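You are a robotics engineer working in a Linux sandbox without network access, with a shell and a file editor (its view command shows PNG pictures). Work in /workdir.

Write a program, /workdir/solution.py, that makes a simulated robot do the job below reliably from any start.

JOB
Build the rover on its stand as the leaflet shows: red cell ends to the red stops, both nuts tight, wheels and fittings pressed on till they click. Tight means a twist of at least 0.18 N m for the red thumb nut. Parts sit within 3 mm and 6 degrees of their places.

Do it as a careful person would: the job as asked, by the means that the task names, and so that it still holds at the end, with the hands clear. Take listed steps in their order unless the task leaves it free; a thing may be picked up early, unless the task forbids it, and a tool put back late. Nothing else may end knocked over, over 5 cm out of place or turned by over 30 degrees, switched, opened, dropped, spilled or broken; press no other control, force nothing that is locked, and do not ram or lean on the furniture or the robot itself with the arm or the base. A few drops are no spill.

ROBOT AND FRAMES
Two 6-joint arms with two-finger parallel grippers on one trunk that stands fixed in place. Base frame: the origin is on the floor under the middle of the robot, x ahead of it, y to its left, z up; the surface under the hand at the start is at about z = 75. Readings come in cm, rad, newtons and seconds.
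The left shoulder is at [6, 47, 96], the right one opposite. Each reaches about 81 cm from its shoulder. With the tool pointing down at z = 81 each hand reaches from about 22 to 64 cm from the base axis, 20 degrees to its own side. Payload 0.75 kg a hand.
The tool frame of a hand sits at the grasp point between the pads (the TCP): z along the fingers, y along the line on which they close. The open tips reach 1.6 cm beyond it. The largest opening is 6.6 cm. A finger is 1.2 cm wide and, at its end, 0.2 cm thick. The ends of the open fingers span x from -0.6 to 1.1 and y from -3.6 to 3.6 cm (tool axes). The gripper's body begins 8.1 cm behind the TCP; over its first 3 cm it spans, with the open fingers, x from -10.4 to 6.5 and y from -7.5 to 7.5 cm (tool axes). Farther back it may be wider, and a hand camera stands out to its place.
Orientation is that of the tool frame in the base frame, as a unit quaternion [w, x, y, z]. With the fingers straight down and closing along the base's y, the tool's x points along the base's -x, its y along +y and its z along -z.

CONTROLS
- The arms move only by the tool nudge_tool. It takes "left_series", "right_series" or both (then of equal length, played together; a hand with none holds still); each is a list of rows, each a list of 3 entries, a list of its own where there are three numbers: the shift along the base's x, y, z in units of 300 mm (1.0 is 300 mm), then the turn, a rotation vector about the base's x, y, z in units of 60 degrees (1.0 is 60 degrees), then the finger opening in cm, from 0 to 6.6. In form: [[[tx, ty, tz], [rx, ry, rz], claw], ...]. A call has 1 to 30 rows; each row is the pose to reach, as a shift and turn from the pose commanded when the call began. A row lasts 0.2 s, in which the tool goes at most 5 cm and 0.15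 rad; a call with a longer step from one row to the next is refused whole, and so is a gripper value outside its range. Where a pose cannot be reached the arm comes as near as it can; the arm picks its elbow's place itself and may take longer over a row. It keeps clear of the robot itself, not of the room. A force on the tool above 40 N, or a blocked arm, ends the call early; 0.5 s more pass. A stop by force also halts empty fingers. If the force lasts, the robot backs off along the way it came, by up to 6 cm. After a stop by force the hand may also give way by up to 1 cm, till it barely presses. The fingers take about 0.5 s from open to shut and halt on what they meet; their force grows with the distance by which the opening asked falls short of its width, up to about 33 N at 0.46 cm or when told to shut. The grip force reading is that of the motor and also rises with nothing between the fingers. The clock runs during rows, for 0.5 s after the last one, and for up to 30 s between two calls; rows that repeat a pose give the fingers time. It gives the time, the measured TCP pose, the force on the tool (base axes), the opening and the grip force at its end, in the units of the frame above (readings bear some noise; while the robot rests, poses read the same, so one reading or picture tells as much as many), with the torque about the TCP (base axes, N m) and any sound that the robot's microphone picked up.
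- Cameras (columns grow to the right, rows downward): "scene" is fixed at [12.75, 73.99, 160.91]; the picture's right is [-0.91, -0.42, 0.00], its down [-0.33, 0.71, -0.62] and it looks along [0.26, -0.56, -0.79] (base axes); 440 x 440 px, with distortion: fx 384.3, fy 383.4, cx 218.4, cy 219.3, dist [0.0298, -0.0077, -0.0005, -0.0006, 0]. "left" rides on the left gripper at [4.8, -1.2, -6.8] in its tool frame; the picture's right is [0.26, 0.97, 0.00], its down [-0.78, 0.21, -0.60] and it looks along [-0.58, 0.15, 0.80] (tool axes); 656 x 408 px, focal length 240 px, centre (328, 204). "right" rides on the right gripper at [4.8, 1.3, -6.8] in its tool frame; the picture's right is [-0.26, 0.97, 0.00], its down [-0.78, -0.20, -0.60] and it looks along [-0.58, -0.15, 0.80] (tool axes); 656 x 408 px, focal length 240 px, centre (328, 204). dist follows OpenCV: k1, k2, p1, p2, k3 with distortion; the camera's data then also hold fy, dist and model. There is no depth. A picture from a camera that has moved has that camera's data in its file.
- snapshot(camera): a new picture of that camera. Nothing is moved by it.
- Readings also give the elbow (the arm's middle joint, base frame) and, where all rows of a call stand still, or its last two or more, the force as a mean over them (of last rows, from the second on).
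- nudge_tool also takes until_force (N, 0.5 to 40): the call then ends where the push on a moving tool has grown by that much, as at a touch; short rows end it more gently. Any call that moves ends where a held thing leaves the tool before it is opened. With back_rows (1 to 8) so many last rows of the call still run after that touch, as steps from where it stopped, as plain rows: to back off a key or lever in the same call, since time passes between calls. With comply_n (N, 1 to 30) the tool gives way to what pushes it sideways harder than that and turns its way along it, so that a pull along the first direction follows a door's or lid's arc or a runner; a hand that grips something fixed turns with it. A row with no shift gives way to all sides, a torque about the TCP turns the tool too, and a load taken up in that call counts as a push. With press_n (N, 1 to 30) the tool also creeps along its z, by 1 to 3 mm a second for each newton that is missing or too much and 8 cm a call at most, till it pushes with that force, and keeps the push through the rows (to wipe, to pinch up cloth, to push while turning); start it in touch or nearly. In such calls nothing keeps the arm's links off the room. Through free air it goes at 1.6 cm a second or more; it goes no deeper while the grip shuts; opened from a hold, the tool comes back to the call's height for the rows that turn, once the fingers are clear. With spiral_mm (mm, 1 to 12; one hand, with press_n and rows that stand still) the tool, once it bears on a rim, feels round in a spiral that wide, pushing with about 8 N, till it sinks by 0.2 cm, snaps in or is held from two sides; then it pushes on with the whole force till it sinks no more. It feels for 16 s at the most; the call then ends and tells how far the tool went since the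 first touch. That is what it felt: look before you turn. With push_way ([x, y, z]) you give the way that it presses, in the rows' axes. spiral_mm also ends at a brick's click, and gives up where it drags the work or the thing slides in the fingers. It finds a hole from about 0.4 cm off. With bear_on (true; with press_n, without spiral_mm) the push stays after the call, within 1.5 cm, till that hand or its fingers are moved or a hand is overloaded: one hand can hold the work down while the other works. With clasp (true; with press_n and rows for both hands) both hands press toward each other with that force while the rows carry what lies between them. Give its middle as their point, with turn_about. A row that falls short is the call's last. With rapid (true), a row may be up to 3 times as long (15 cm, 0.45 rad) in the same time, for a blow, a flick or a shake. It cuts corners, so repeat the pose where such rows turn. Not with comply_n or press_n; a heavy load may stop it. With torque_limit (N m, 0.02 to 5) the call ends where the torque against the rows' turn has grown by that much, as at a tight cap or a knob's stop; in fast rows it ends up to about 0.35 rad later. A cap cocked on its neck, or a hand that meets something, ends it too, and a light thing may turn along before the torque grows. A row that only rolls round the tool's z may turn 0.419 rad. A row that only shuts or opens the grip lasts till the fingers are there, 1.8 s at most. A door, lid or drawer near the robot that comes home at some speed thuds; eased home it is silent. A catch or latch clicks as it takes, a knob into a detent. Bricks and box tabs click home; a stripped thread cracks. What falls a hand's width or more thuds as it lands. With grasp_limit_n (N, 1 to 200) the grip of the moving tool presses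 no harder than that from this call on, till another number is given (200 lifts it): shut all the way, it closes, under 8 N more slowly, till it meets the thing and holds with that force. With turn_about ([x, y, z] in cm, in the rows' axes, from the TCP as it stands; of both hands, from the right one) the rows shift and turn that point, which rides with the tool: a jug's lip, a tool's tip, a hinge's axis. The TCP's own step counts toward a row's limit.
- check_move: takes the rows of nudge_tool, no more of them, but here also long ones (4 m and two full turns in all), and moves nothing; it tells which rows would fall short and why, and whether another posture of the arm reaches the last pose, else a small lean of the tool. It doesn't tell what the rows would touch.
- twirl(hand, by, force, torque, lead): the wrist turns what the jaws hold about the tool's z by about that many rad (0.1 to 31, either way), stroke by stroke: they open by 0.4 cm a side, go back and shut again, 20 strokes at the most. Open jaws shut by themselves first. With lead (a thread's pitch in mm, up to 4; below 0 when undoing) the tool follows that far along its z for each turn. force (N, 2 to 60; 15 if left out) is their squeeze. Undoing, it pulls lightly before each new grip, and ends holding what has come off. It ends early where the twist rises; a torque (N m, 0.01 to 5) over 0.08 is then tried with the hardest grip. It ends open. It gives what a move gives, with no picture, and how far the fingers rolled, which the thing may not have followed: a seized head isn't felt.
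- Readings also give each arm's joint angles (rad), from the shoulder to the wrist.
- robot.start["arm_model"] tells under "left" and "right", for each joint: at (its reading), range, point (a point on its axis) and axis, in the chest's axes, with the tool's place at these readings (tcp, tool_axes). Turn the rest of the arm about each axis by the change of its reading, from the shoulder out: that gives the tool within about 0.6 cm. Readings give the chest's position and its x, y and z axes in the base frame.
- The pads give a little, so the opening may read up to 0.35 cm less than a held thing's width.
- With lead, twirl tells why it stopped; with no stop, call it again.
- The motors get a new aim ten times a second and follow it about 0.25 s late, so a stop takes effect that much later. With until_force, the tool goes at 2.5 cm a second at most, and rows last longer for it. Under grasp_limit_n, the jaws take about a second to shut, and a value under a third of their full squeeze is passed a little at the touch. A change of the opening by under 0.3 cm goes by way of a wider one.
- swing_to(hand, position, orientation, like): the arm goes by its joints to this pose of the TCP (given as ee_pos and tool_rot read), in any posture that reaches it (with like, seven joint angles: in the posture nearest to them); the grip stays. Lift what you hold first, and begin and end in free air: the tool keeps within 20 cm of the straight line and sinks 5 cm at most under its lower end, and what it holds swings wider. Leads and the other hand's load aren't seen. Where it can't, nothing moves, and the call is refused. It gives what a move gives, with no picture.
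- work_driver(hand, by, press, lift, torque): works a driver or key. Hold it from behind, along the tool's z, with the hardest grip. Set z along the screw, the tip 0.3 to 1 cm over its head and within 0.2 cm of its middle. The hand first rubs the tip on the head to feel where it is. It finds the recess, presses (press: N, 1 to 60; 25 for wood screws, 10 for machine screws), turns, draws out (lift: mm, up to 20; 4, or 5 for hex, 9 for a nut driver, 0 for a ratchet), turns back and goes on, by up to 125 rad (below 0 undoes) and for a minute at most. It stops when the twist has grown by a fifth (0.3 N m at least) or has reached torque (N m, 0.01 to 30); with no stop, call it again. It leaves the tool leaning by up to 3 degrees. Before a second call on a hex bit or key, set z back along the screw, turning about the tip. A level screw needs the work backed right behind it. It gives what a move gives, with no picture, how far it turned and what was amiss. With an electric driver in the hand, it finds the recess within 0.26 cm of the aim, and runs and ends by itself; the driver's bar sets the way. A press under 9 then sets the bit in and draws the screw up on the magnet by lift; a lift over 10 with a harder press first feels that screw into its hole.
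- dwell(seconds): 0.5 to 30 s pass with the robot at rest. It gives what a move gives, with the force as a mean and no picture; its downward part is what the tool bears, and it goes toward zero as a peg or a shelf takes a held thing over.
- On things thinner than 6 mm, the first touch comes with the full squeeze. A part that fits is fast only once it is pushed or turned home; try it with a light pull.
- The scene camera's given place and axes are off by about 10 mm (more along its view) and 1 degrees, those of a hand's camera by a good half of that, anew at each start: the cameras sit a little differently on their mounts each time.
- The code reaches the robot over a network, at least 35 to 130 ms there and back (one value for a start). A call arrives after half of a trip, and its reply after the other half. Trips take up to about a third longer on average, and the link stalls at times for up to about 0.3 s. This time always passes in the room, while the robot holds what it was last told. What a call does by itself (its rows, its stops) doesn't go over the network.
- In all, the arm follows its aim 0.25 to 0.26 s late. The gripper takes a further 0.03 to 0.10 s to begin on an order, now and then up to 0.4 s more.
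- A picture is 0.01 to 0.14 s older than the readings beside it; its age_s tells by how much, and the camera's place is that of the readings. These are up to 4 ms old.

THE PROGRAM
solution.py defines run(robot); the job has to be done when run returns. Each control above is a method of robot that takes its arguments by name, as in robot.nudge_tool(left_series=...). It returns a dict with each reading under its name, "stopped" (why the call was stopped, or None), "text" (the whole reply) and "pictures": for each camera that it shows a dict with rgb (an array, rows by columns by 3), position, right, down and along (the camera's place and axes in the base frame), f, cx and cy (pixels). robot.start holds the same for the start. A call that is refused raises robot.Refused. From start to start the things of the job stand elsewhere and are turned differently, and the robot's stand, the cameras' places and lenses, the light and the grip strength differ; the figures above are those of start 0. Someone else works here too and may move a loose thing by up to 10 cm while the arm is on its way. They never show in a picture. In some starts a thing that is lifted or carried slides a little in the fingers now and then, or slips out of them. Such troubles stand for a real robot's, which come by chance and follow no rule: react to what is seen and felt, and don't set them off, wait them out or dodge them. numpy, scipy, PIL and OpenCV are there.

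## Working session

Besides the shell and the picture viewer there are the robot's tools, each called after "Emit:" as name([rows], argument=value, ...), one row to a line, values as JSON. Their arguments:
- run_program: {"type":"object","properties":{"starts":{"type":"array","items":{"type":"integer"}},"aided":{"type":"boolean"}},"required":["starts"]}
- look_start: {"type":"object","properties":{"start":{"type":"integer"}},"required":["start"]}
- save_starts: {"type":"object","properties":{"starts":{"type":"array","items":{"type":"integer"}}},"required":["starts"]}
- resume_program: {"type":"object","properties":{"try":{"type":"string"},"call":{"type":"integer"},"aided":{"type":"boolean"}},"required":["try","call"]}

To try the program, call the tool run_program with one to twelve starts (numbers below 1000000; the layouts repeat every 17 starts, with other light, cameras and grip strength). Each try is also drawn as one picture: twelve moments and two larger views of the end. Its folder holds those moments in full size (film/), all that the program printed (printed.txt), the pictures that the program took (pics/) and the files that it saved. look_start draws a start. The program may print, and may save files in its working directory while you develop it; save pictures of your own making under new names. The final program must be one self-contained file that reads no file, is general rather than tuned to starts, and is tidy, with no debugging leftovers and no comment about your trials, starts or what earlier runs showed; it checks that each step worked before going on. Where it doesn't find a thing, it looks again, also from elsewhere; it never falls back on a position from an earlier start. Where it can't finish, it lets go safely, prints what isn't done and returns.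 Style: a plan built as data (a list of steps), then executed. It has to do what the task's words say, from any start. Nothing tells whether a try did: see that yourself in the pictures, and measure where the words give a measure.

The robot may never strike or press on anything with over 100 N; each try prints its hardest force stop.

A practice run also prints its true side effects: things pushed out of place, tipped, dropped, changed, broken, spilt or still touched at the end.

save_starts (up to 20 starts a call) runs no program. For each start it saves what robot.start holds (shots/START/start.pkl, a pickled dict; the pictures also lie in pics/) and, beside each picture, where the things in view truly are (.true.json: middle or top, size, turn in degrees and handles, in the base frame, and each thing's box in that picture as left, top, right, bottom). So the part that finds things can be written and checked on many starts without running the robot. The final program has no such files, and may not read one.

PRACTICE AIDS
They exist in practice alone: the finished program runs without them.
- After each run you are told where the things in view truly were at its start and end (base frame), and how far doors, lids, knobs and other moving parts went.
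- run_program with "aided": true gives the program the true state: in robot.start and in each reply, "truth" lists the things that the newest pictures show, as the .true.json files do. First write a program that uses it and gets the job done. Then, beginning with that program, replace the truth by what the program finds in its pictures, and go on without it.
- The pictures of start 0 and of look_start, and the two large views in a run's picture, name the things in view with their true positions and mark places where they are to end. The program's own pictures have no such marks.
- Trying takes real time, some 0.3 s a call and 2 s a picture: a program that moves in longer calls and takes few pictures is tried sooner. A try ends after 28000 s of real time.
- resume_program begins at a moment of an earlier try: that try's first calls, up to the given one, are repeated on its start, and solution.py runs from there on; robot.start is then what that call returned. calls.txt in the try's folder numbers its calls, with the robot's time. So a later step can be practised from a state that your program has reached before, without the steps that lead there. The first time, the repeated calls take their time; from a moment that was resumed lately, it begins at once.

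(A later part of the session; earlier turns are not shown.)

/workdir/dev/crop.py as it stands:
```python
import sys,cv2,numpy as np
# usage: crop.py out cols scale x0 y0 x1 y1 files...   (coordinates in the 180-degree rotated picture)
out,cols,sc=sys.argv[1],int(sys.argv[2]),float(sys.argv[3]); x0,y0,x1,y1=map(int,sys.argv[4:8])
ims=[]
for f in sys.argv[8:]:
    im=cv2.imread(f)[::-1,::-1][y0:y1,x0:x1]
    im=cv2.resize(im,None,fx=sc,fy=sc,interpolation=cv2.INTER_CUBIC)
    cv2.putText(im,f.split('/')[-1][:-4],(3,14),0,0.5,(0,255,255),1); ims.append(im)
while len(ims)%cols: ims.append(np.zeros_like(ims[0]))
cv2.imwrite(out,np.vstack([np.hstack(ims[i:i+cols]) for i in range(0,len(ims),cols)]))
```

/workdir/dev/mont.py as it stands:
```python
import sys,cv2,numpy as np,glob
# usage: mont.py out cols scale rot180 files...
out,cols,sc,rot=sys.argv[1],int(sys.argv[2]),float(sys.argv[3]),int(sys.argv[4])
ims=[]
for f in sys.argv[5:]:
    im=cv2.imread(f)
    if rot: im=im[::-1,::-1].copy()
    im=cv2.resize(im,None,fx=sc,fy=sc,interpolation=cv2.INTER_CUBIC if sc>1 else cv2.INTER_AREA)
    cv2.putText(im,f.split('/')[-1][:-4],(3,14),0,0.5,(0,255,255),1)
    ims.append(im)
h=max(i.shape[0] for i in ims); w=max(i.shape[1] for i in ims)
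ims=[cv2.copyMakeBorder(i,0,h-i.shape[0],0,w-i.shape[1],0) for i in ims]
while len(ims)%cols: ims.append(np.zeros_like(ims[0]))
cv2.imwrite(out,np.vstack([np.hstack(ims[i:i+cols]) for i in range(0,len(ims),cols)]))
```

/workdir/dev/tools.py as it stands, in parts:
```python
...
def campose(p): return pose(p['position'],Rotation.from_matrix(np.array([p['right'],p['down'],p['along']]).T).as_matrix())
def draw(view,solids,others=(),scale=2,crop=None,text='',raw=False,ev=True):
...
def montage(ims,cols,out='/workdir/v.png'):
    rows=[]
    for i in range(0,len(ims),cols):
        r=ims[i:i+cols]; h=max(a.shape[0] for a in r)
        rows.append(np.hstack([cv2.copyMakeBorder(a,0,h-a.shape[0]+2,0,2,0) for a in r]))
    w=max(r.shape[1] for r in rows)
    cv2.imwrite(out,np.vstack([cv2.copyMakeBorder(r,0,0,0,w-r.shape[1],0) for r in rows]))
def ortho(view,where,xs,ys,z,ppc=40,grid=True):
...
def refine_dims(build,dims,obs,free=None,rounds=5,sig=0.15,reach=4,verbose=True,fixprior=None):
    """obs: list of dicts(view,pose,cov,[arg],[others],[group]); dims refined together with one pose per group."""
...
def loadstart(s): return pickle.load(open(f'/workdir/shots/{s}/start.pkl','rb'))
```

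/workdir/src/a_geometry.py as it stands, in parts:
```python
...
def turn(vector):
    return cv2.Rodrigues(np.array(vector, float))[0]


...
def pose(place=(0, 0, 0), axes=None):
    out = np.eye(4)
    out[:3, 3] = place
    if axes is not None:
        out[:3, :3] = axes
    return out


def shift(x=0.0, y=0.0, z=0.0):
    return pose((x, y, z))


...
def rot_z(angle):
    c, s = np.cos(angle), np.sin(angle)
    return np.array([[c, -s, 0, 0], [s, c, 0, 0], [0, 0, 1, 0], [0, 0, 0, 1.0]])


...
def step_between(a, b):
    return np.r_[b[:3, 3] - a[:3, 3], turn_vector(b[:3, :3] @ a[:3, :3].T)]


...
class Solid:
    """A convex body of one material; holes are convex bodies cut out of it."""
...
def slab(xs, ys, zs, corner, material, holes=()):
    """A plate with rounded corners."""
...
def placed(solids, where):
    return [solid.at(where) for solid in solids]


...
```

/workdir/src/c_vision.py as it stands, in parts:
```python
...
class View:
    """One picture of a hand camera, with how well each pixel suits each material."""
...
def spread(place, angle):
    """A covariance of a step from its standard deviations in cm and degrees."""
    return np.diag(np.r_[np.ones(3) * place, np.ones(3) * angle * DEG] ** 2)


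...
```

View /workdir/v.png

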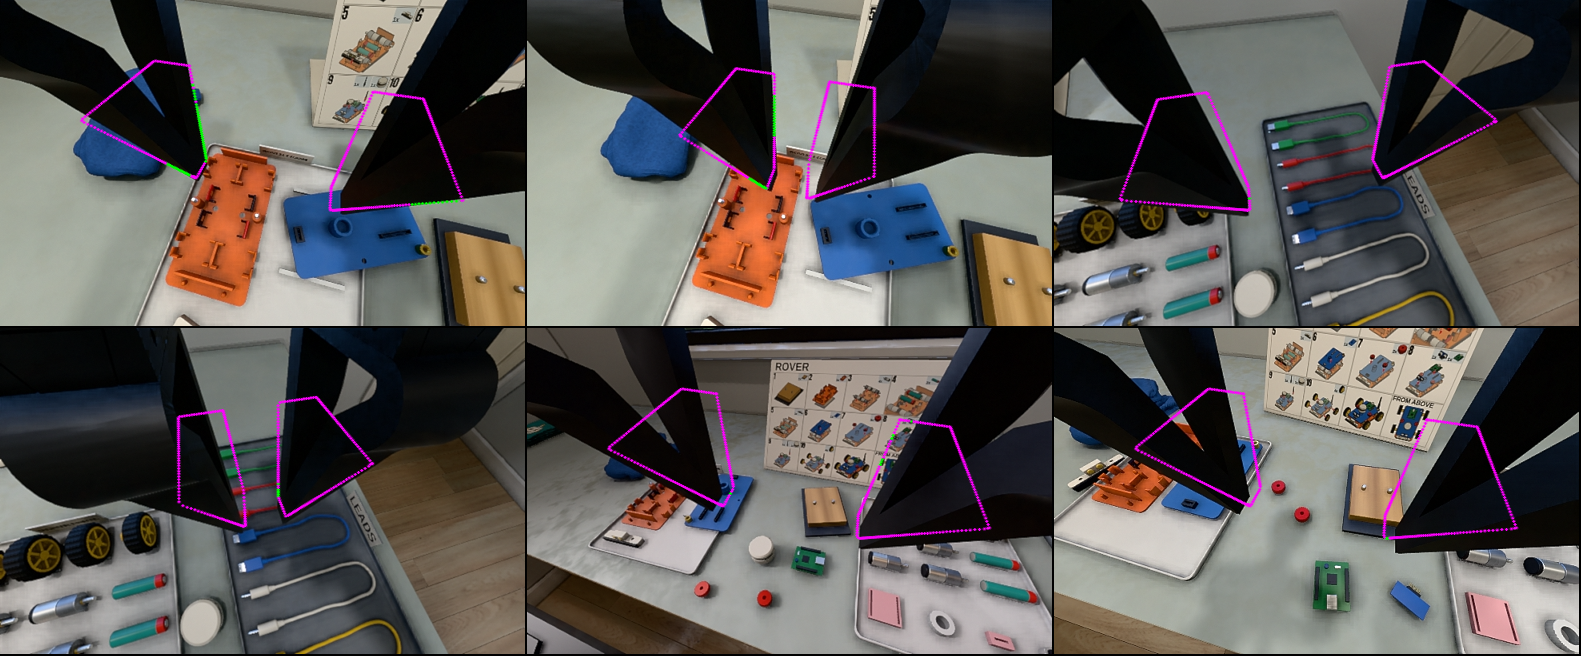

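```bash
cd /workdir && python dev/mont.py v2.png 3 0.8 1 g/2[0-6]*.png; ls g sv | tr '\n' ' '; cat shots/2/pics/*scene*.true.json | head -c 1500
```

```text
g: 00_survey.png 01_survey.png 02_survey.png 03_survey.png 04_survey.png 05_survey.png 06_survey.png 07_survey.png 08_fingers.png 09_fingers.png 10_fingers.png 11_fingers.png 12_fingers.png 13_fingers.png 14_fingers.png 15_fingers.png 16_fingers.png 17_fingers.png 18_fingers.png 19_fingers.png 20_other.png 21_other.png 22_other.png 23_other.png 24_other.png 25_other.png 26_other.png  sv: 00_chassis.png 01_chassis.png 02_chassis.png 03_chassis.png 04_chassis.png 05_chassis.png 06_chassis.png 07_chassis.png 08_chassis.png 09_chassis.png 10_chassis.png 11_chassis.png 12_chassis.png 13_chassis.png 14_chassis.png 15_chassis.png 16_deck.png 17_deck.png 18_deck.png 19_deck.png 20_stand.png 21_stand.png 22_stand.png 23_bumper.png 24_bumper.png 25_bumper.png 26_bumper.png 27_nut.png 28_nut.png 29_board.png 30_board.png 31_board.png 32_board.png 33_sensor.png 34_sensor.png 35_sensor.png 36_sensor.png 37_motor.png 38_motor.png 39_motor.png 40_motor.png 41_cell.png 42_cell.png 43_cell.png 44_cell.png 45_wheel.png 46_wheel.png 47_wheel.png 48_ant.png 49_ant.png 50_ant.png 51_ant.png 52_lidar.png 53_lidar.png 54_lidar.png 55_lidar.png 56_holder.png 57_holder.png 58_holder.png 59_holder.png {"time_s": 0.0, "things": [{"name": "build stand", "centre": [47.5, 20.0, 76.8], "size": [10.0, 15.0, 3.6], "yaw": -90.0, "tilt": 0, "foot_top_z": [75.0, 78.6], "box": [173, 148, 241, 205]}, {"name": "orange chassis", "centre": [47.4, 56.3, 77.4], "size": [11.6, 20.9, 4.0], "yaw": -90.0, "tilt": 0, "foot_top_z": [75.4, 79.4], "box": [103, 35, 186, 101]}, {"name": "blue deck", "centre": [50.6, 37.6, 77.7], "size": [11.2, 19.0, 3.0], "yaw": -158.0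, "tilt": 0, "foot_top_z": [76.2, 79.2], "box": [147, 83, 225, 150]}, {"name": "gear motor", "centre": [48.1, -0.7, 76.6], "size": [2.5, 2.5, 6.8], "yaw": -172.0, "tilt": 90, "foot_top_z": [75.4, 77.9], "box": [237, 227, 255, 253]}, {"name": "gear motor", "centre": [48.1, -9.9, 76.6], "size": [2.5, 2.5, 6.8], "yaw": -172.0, "tilt": 90, "foot_top_z": [75.4, 77.9], "box": [255, 260, 274, 286]}, {"name": "gear motor", "centre": [42.7, -0.7, 76.6], "size": [2.5, 2.5, 6.8], "yaw": -172.0, "tilt": 90, "foot_top_z": [75.4, 77.9], "box": [218, 238, 235, 254]}, {"name": "gear motor", "centre": [42.7, -9.9, 76.6], "size": [2.5, 2.5, 6.8], "yaw": -172.0, "tilt": 90, "foot_top_z": [75.4, 77.9], "box": [241, 275, 256, 297]}, {"name": "teal cell", "centre": [48.1, -18.9, 76.3], "size": [1.8, 1.8, 6.5], "yaw": -160.0, "tilt": 90, "foot_top_z": [75.4, 77.2], "box": [275, 293, 295, 320]}, {"name": "teal cell", "centre": [42.7, -18.9, 76.3], "size": [1.8, 1.8, 6.5], "yaw": -160.0, "tilt": 90, "foot_top_z": [75.4, 77.2], "box": [256, 304, 276, 331]}, {"n
```

View /workdir/v2.png

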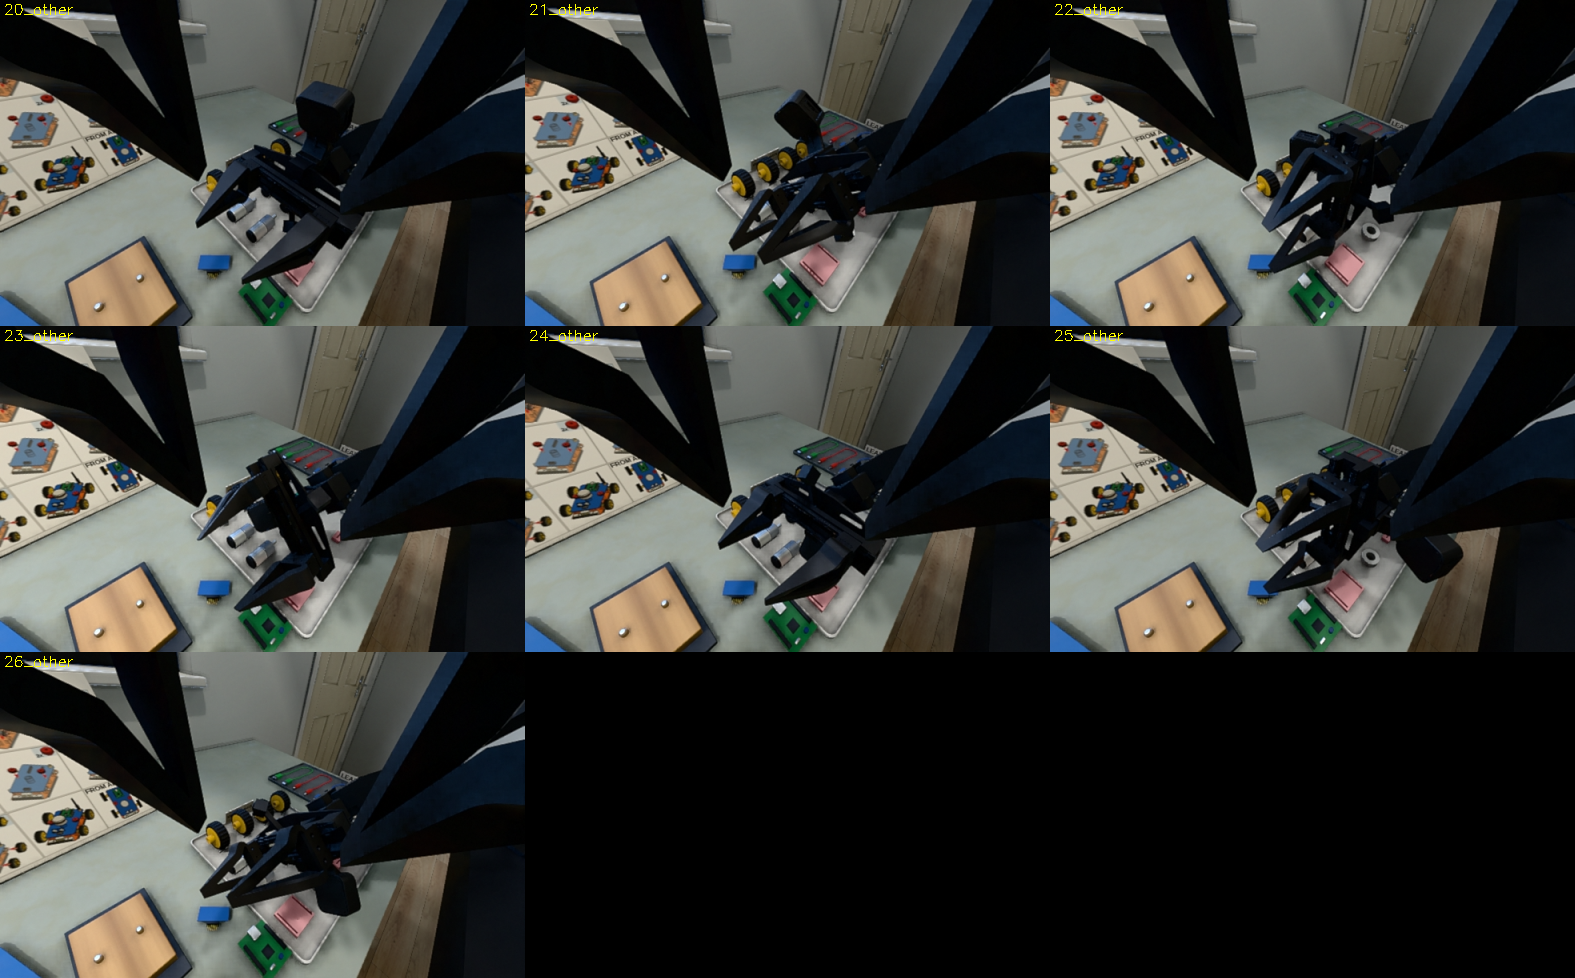

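```bash
cd /workdir && python dev/crop.py v2.png 3 2.2 220 90 460 360 g/20*.png g/22*.png g/24*.png g/21*.png g/25*.png g/26*.png && python -c "
import cv2,numpy as np
im=cv2.imread('v2.png'); cv2.imwrite('v2.png',(255*(im/255.)**0.55).astype(np.uint8))"
```

```text
(no output)
```

View /workdir/v2.png

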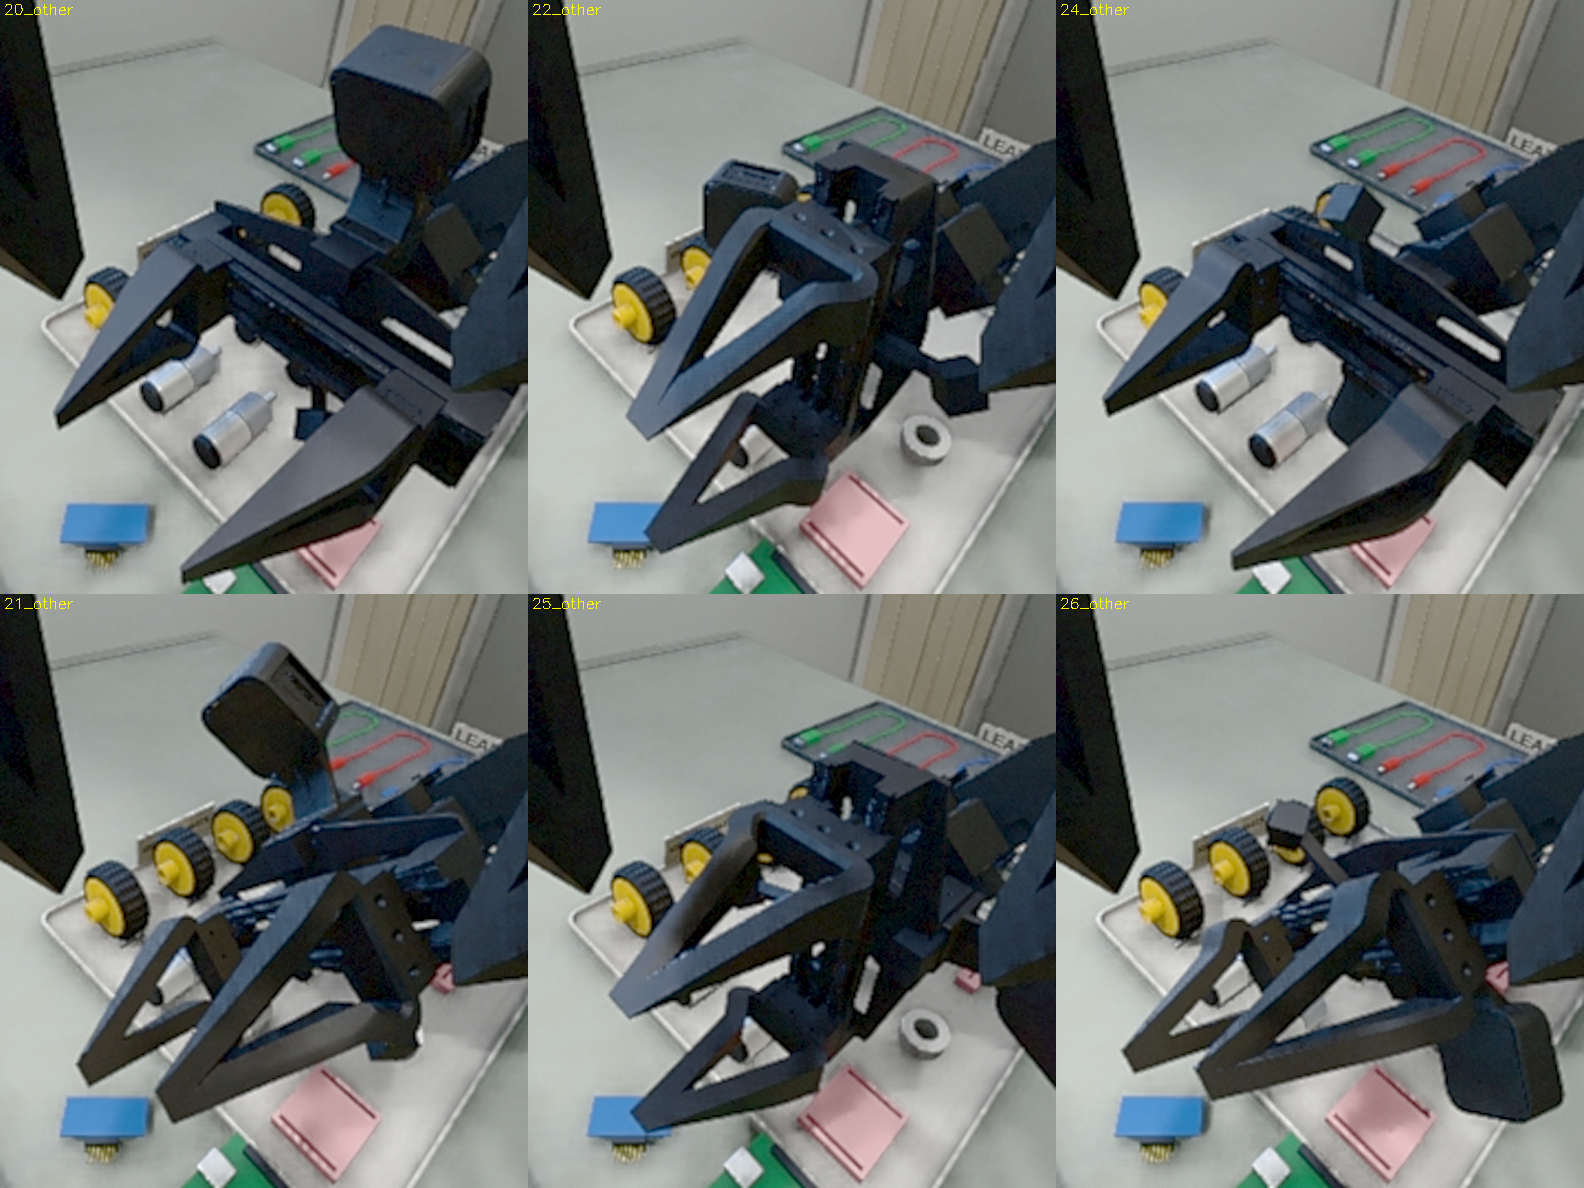

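```bash
cd /workdir && cat > dev/fing.py <<'E'
exec(open('/workdir/dev/tools.py').read())
Ms={'left':pose([4.744,-1.249,-6.651],turn([-0.5435,-0.4188,1.2641])),'right':pose([4.769,1.27,-6.694],turn([-0.4482,-0.5822,1.7599]))}
def sect(d,z):
    t=(d['z0']-z)/(d['z0']+3.0)
    L=lambda a,b:d[a]+(d[b]-d[a])*t
    return (L('xa','xc'),L('xb','xd')),(L('i0','i1'),L('t0','t1'))
def fingers(d,gap,zs=None):
    out=[]
    for s in (1,-1):
        out.append(Solid([(x,s*(gap/2+y),z) for z in (zs or (d['z0'],-2.2)) for x in sect(d,z)[0] for y in sect(d,z)[1]],'black'))
    return out
def roots(d,gap): return fingers(d,gap,(-2.2,-6.))
d=dict(z0=1.6,xa=-.6,xb=.6,xc=-1.9,xd=1.9,i0=0,i1=0.0,t0=.15,t1=1.5)
if __name__=='__main__':
    log=pickle.load(open('runs/009_start2/log.pkl','rb'))
    obs=[]
    cov=spread(0.35,0.7)
    def first(vs,gaps,guess,cov):
        return fit(vs,fingers(d,gaps),guess,cov,others=()).pose
    for side,idx in (('left',range(8,13)),('right',range(14,19))):
        T=None
        for i in idx:
            n,sd,r,p=log[i]; v=View(p,Ms[side]); g=r[side+'_finger_gap']
            if T is None: f=fit([v],fingers(d,g),np.eye(4),cov,others=roots(d,g)); T=f.pose; print(side,f.score,step_between(np.eye(4),T))
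            obs.append(dict(view=v,pose=T,pose0=np.eye(4),cov=cov,arg=g,group=side))
    for s in range(3,23):
        st=loadstart(s)
        for side in Ms:
            v=View(st['pictures'][side],Ms[side]); g=st[side+'_finger_gap']; f=fit([v],fingers(d,g),np.eye(4),cov,others=roots(d,g))
            obs.append(dict(view=v,pose=f.pose,pose0=np.eye(4),cov=cov,arg=g))
    for k in range(3):
        for o in obs: o['others']=placed(roots(d,o['arg']),o['pose'])
        d=refine_dims(fingers,d,obs,free=['xb','xc','xd','t0','t1','i0','i1','xa'],rounds=3,sig=0.3,reach=6-k)
    for side in Ms:
        S=np.array([step_between(np.eye(4),o['pose']) for o in obs[10:] if o['view'].camera is Ms[side]]); S[:,3:]/=DEG; print(S.mean(0),S.std(0))
    ims=[draw(o['view'],placed(fingers(d,o['arg']),o['pose']),o['others'],scale=1.2,crop=[100,100,560,330]) for o in [obs[i] for i in (0,3,5,8,10,11,12,13,14)]]
    montage(ims,3)
E
time python dev/fing.py
```

```text
left 0.6723066156300406 [ 0.46 -0.32 -1.06  0.01  0.03  0.  ]
right 0.42081473585419243 [ 0.4   0.17 -0.44 -0.    0.03  0.01]
score 0.75 xb=0.738(0.05) xc=-1.933(0.05) xd=1.612(0.05) t0=0.118 t1=2.254 i0=-0.015 i1=0.436 xa=-0.256(0.05)
score 0.82 xb=0.719(0.05) xc=-1.928(0.05) xd=1.621(0.05) t0=0.134 t1=2.192(0.02) i0=0.002 i1=0.447 xa=-0.281(0.05)
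score 0.82 xb=0.732(0.05) xc=-1.964(0.05) xd=1.615(0.05) t0=0.130 t1=2.246(0.03) i0=-0.009 i1=0.464 xa=-0.263(0.05)
[-0.11  0.1   0.02  0.23 -0.07  0.18] [0.42 0.29 0.6  0.3  0.39 0.26]
[ 0.11 -0.    0.21 -0.18 -0.01  0.17] [0.31 0.31 0.62 0.35 0.6  0.62]
real	0m3.949s
user	0m5.674s
sys	0m0.726s
```

View /workdir/v.png

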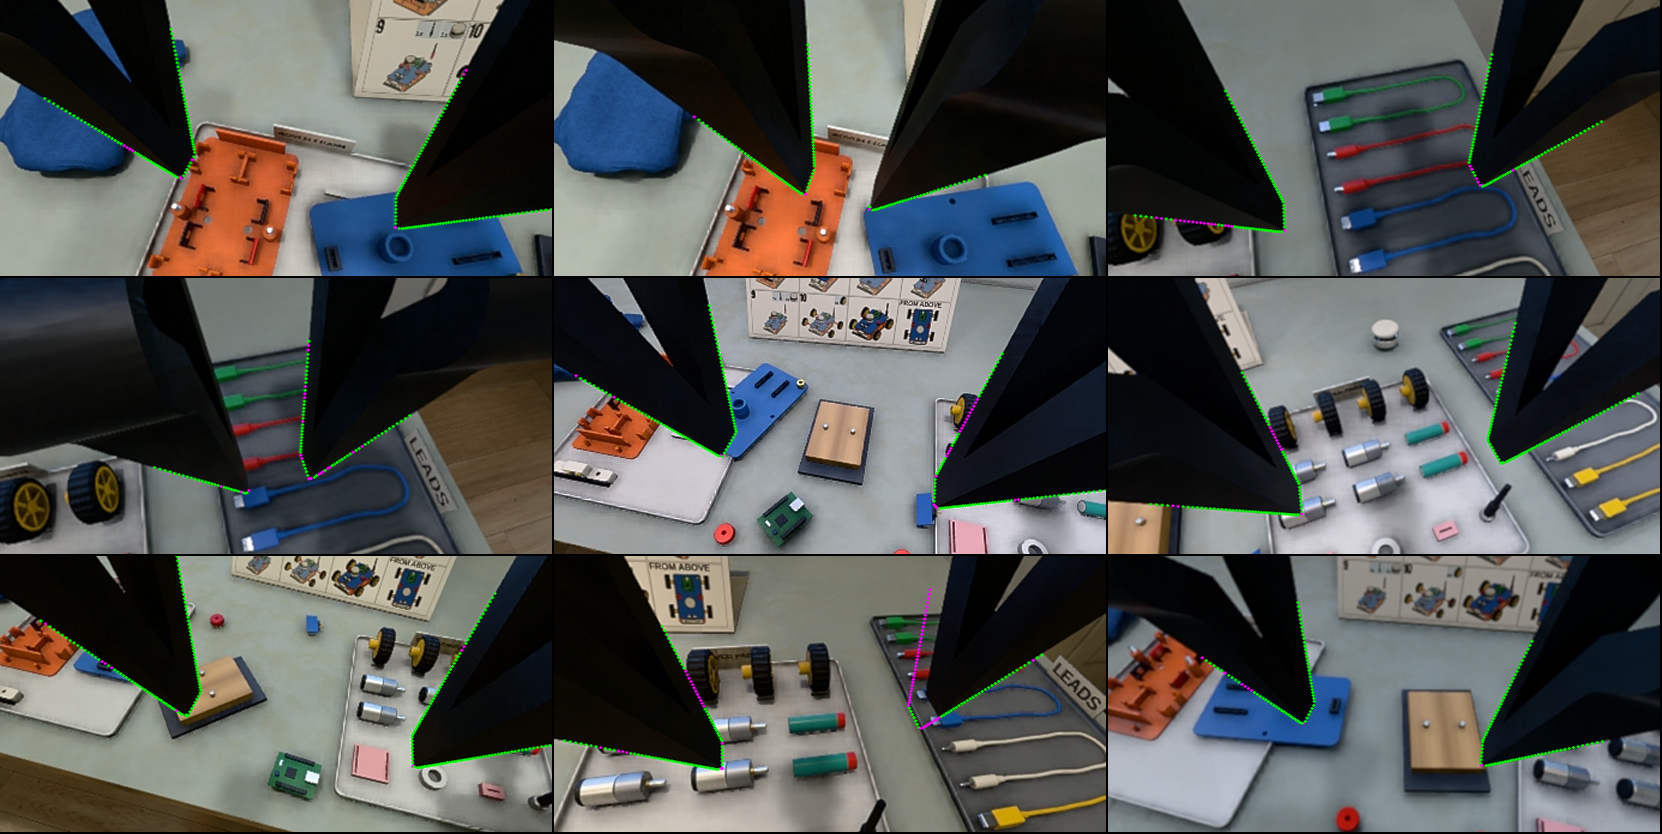

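```bash
cd /workdir && python - <<'E'
import re
s=open('dev/fing.py').read()
s=s.replace("d=dict(z0=1.6,xa=-.6,xb=.6,xc=-1.9,xd=1.9,i0=0,i1=0.0,t0=.15,t1=1.5)","d=dict(z0=1.6,xa=-.26,xb=.73,xc=-1.95,xd=1.6,i0=0,i1=0.45,t0=.13,t1=2.2)")
s=s.replace("    for k in range(3):","""    obs=obs[:10]+[o for o in obs[10:] if fit([o['view']],fingers(d,o['arg']),o['pose'],spread(.03,.1),others=placed(roots(d,o['arg']),o['pose'])).score>0.7]; print(len(obs)); no=len(obs)
    for i in range(20,27):
        n,sd,r,p=log[i]; v=View(p,campose(p)); T=q2T(r['right_ee_pos'],r['right_tool_rot']); g=r['right_finger_gap']
        f=fit([v],fingers(d,g,(1.6,-3.5)),T,spread(1.,2),rounds=5,tries=6000); print(i,f.score,step_between(T,f.pose)/[1,1,1,DEG,DEG,DEG])
        obs+=[dict(view=v,pose=f.pose,pose0=T,cov=spread(1.,2),arg=g)]
    for k in range(3):""").replace("obs[10:] if o['view'].camera","obs[10:no] if o['view'].camera")
s=s.replace("    montage(ims,3)","""    ims=ims[:0]+[draw(o['view'],placed(fingers(d,o['arg']),o['pose']),o['others'],scale=400) for o in obs[no:]]
    o=obs[0]; ims.append(draw(View(log[13][3],Ms['left']),placed(fingers(d,0),o['pose']),placed(roots(d,0),o['pose']),scale=400))
    montage(ims,4)""")
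open('dev/fing.py','w').write(s)
E
python dev/fing.py
```

```text
left 0.9276857759607732 [ 0.13 -0.33 -0.32  0.01  0.   -0.01]
right 0.6659344167982962 [ 0.04  0.13  0.4  -0.01 -0.01  0.01]
49
20 0.5729288909283554 [ 0.44 -0.78  0.4   0.73 -0.28  0.27]
21 0.550522918263113 [ 0.15 -0.72  1.04  0.52  0.3  -0.43]
22 0.5597147825104137 [ 0.46 -0.9   0.35  1.06  0.57 -0.01]
23 0.49406289255340186 [ 0.51 -0.87  0.42  2.03  1.58 -0.02]
24 0.5656459980625389 [ 0.31 -0.8   1.05  0.05  1.33 -0.32]
25 0.5580884517790329 [ 0.75 -0.9   0.27  1.15  0.57 -0.12]
26 0.5409976310632844 [ 0.52 -0.81  0.74  0.81  0.04 -0.33]
score 0.81 xb=0.772(0.05) xc=-1.859(0.05) xd=1.678(0.05) t0=0.100 t1=2.158 i0=0.013 i1=0.441 xa=-0.244(0.05)
score 0.82 xb=0.791(0.05) xc=-1.872(0.05) xd=1.680(0.05) t0=0.090 t1=2.194(0.02) i0=0.004 i1=0.450 xa=-0.223(0.05)
score 0.83 xb=0.789(0.05) xc=-1.872(0.05) xd=1.682(0.05) t0=0.099 t1=2.197(0.02) i0=0.004 i1=0.451 xa=-0.222(0.05)
[-0.14  0.06  0.03  0.15 -0.04  0.16] [0.41 0.24 0.6  0.3  0.4  0.26]
[ 0.13  0.01  0.09 -0.04 -0.04 -0.04] [0.29 0.34 0.61 0.24 0.34 0.33]
```

View /workdir/v.png

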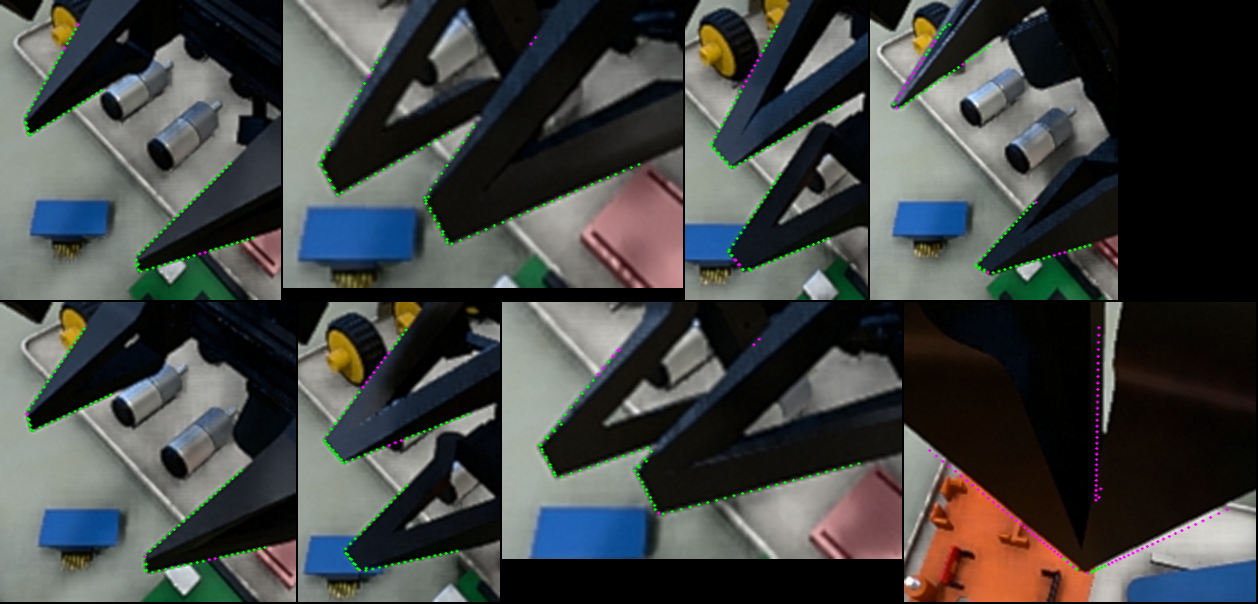

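```bash
cd /workdir
python dev/crop.py v2.png 4 1.0 120 130 540 408 sv/0*.png sv/1[0-5]*.png
```

```text
(no output)
```

View /workdir/v2.png

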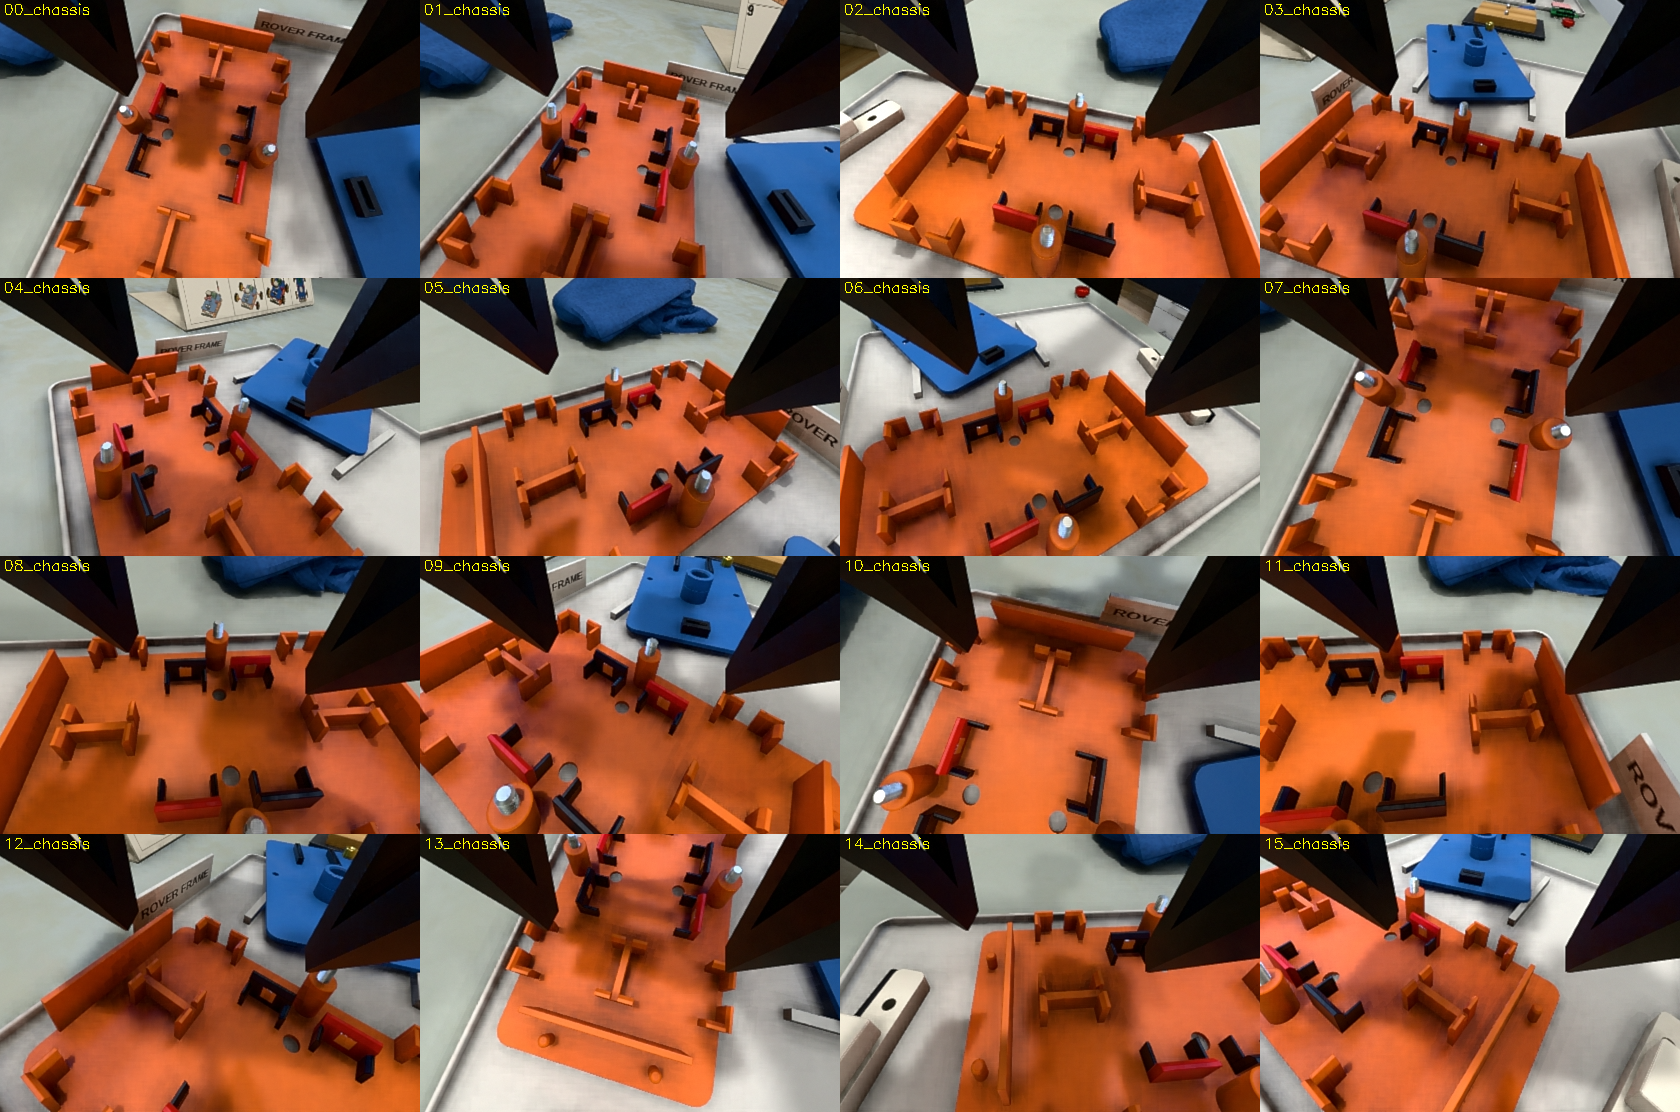

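```bash
cd /workdir && cat > dev/sv.py <<'E'
exec(open('/workdir/dev/fing.py').read().split("if __name__")[0])
fd=dict(z0=1.6,xa=-.22,xb=.79,xc=-1.87,xd=1.68,i0=0,i1=0.45,t0=.1,t1=2.2)
def blockers(g):
    return fingers(fd,g,(1.6,-4.5))+[box((-3.4,2.2),(s*(g/2+.5),s*(g/2+3)),(-7,-4.5),'black') for s in (1,-1)]
L6=pickle.load(open('/workdir/runs/006_start2/log.pkl','rb'))
MT={}
for side in Ms:
    vs=[View(l[3]['pictures'][side],Ms[side]) for l in L6 if l[1]==side][::3]
    f=fit(vs,fingers(fd,6.6),np.eye(4),spread([.35,.3,.6],.4),others=roots(fd,6.6),rounds=4); MT[side]=inv(f.pose)@Ms[side]
def sview(i):
    n,side,r,s=L6[i]; p=s['pictures'][side]; T=q2T(r[side+'_ee_pos'],r[side+'_tool_rot'])
    v=View(p,T@MT[side]); v.blockers=placed(blockers(6.6),T); v.tool=T; return v
def at(x,y,z,yaw): return shift(x,y,z)@rot_z(yaw*DEG)
E
cat > /tmp/a.py <<'E'
exec(open('/workdir/dev/sv.py').read())
S=[slab((-9.5,11.4),(-5.3,5.3),(0,0.3),1.0,'orange',[rod((-1,1),0.33,'open',0,s*2.3) for s in (1,-1)])]
T=at(48.35,56.3,75.4,180)
ims=[]
for i in (0,7,8,10,13,14):
    v=sview(i); ims.append(ortho(v,T,(-11,13),(-7,7),0.3,ppc=34))
montage(ims,2)
E
python /tmp/a.py
```

```text
(no output)
```

View /workdir/v.png

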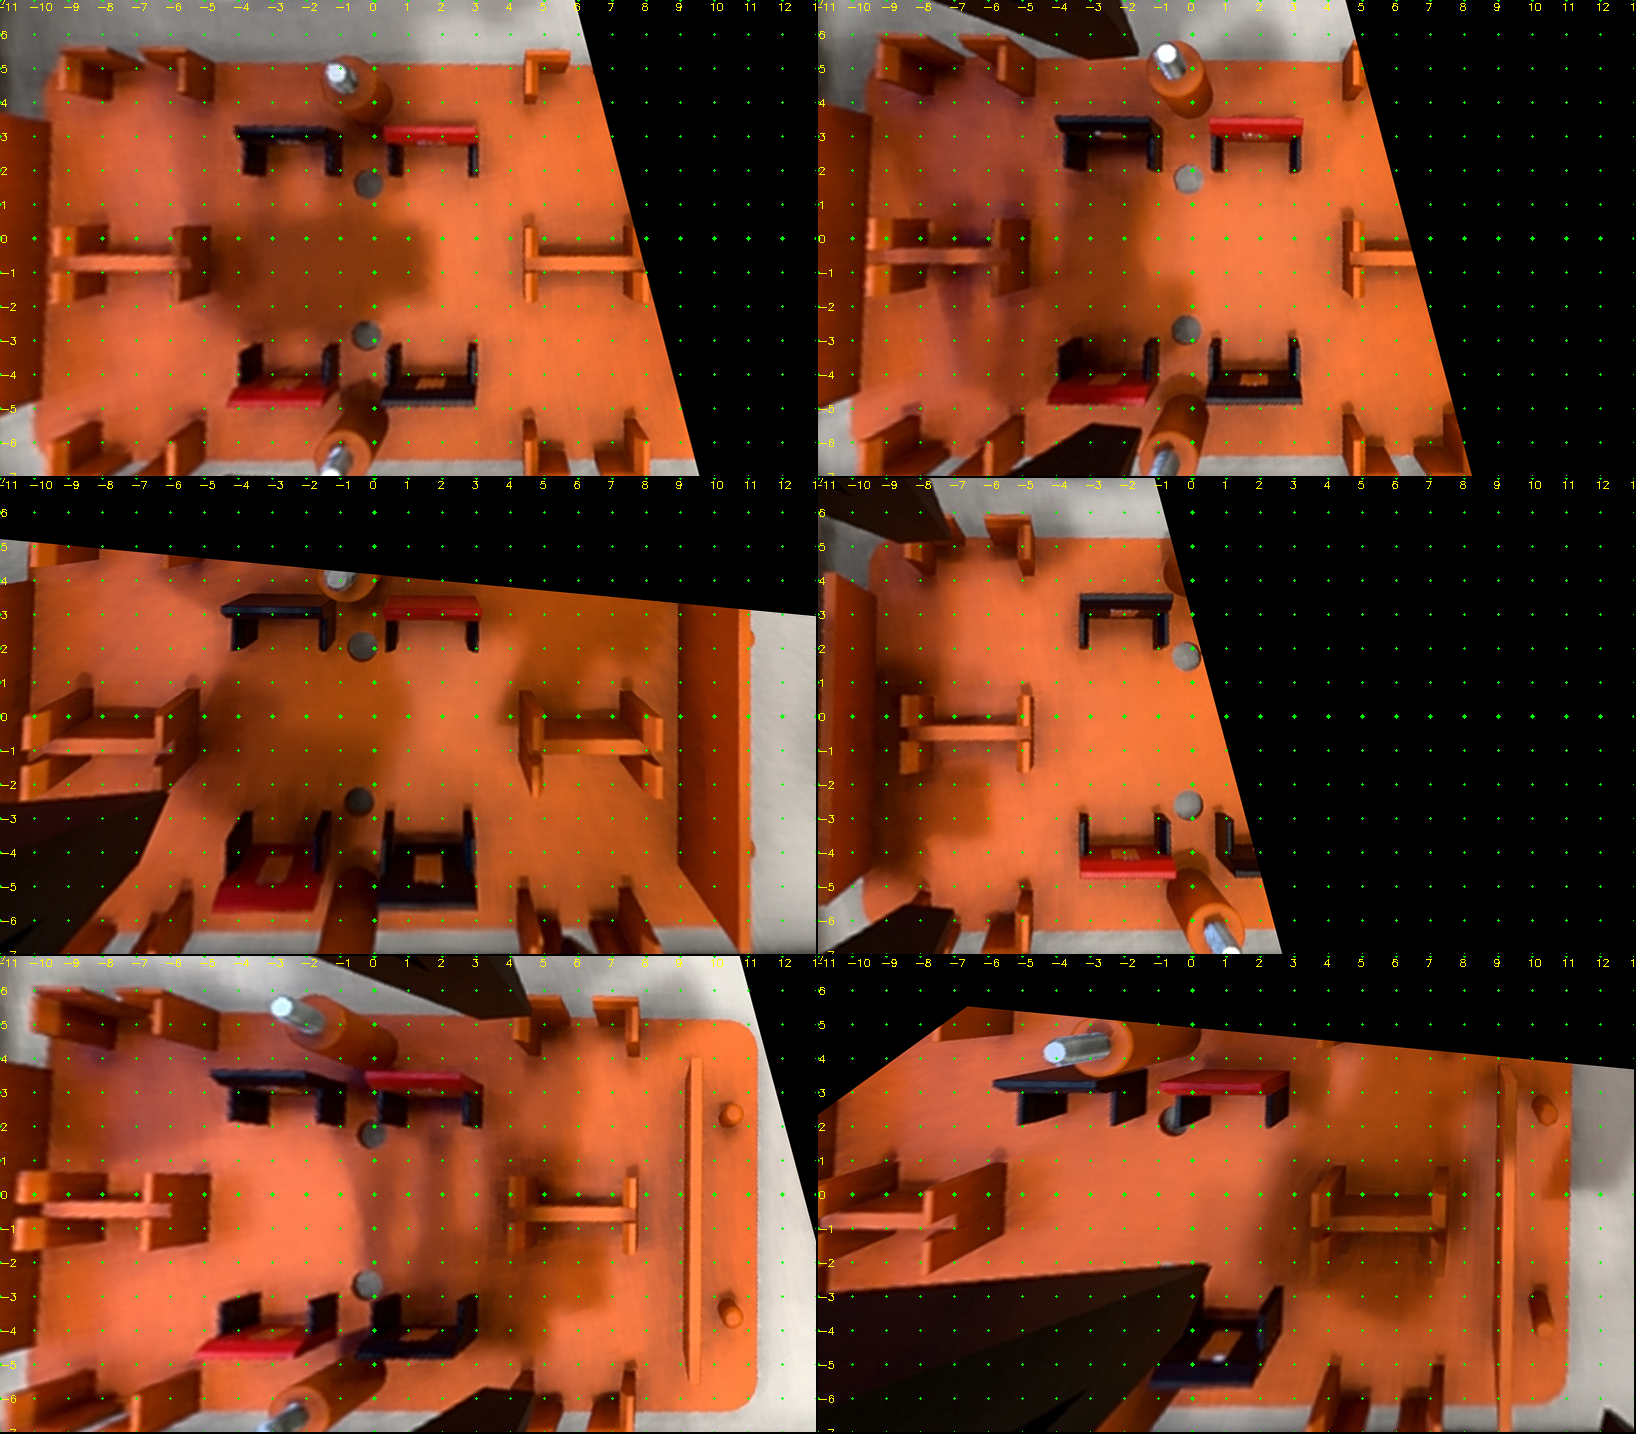

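```bash
cd /workdir && cat > dev/zoom.py <<'E'
import sys,cv2,numpy as np
# zoom.py cols size gamma file:cx,cy,half ...   (centre in the rotated picture)
cols,size,g=int(sys.argv[1]),int(sys.argv[2]),float(sys.argv[3]); ims=[]
import glob
for a in sys.argv[4:]:
    f,c=a.split(':'); x,y,h=map(int,c.split(',')); f=sorted(glob.glob(f))[0]
    im=cv2.imread(f)[::-1,::-1]; im=cv2.getRectSubPix(np.ascontiguousarray(im),(2*h,int(1.5*h)),(x,y))
    im=cv2.resize(im,(size,size*3//4),interpolation=cv2.INTER_CUBIC); im=(255*(im/255.)**g).astype(np.uint8)
    cv2.putText(im,f.split('/')[-1][:-4],(3,14),0,0.5,(0,255,255),1); ims.append(im)
while len(ims)%cols: ims.append(np.zeros_like(ims[0]))
cv2.imwrite('/workdir/v2.png',np.vstack([np.hstack(ims[i:i+cols]) for i in range(0,len(ims),cols)]))
E
python dev/zoom.py 3 500 0.75 'sv/08*:215,300,70' 'sv/08*:340,240,70' 'sv/09*:250,370,70' 'sv/11*:360,240,70' 'sv/13*:230,320,70' 'sv/02*:210,340,70'
```

```text
(no output)
```

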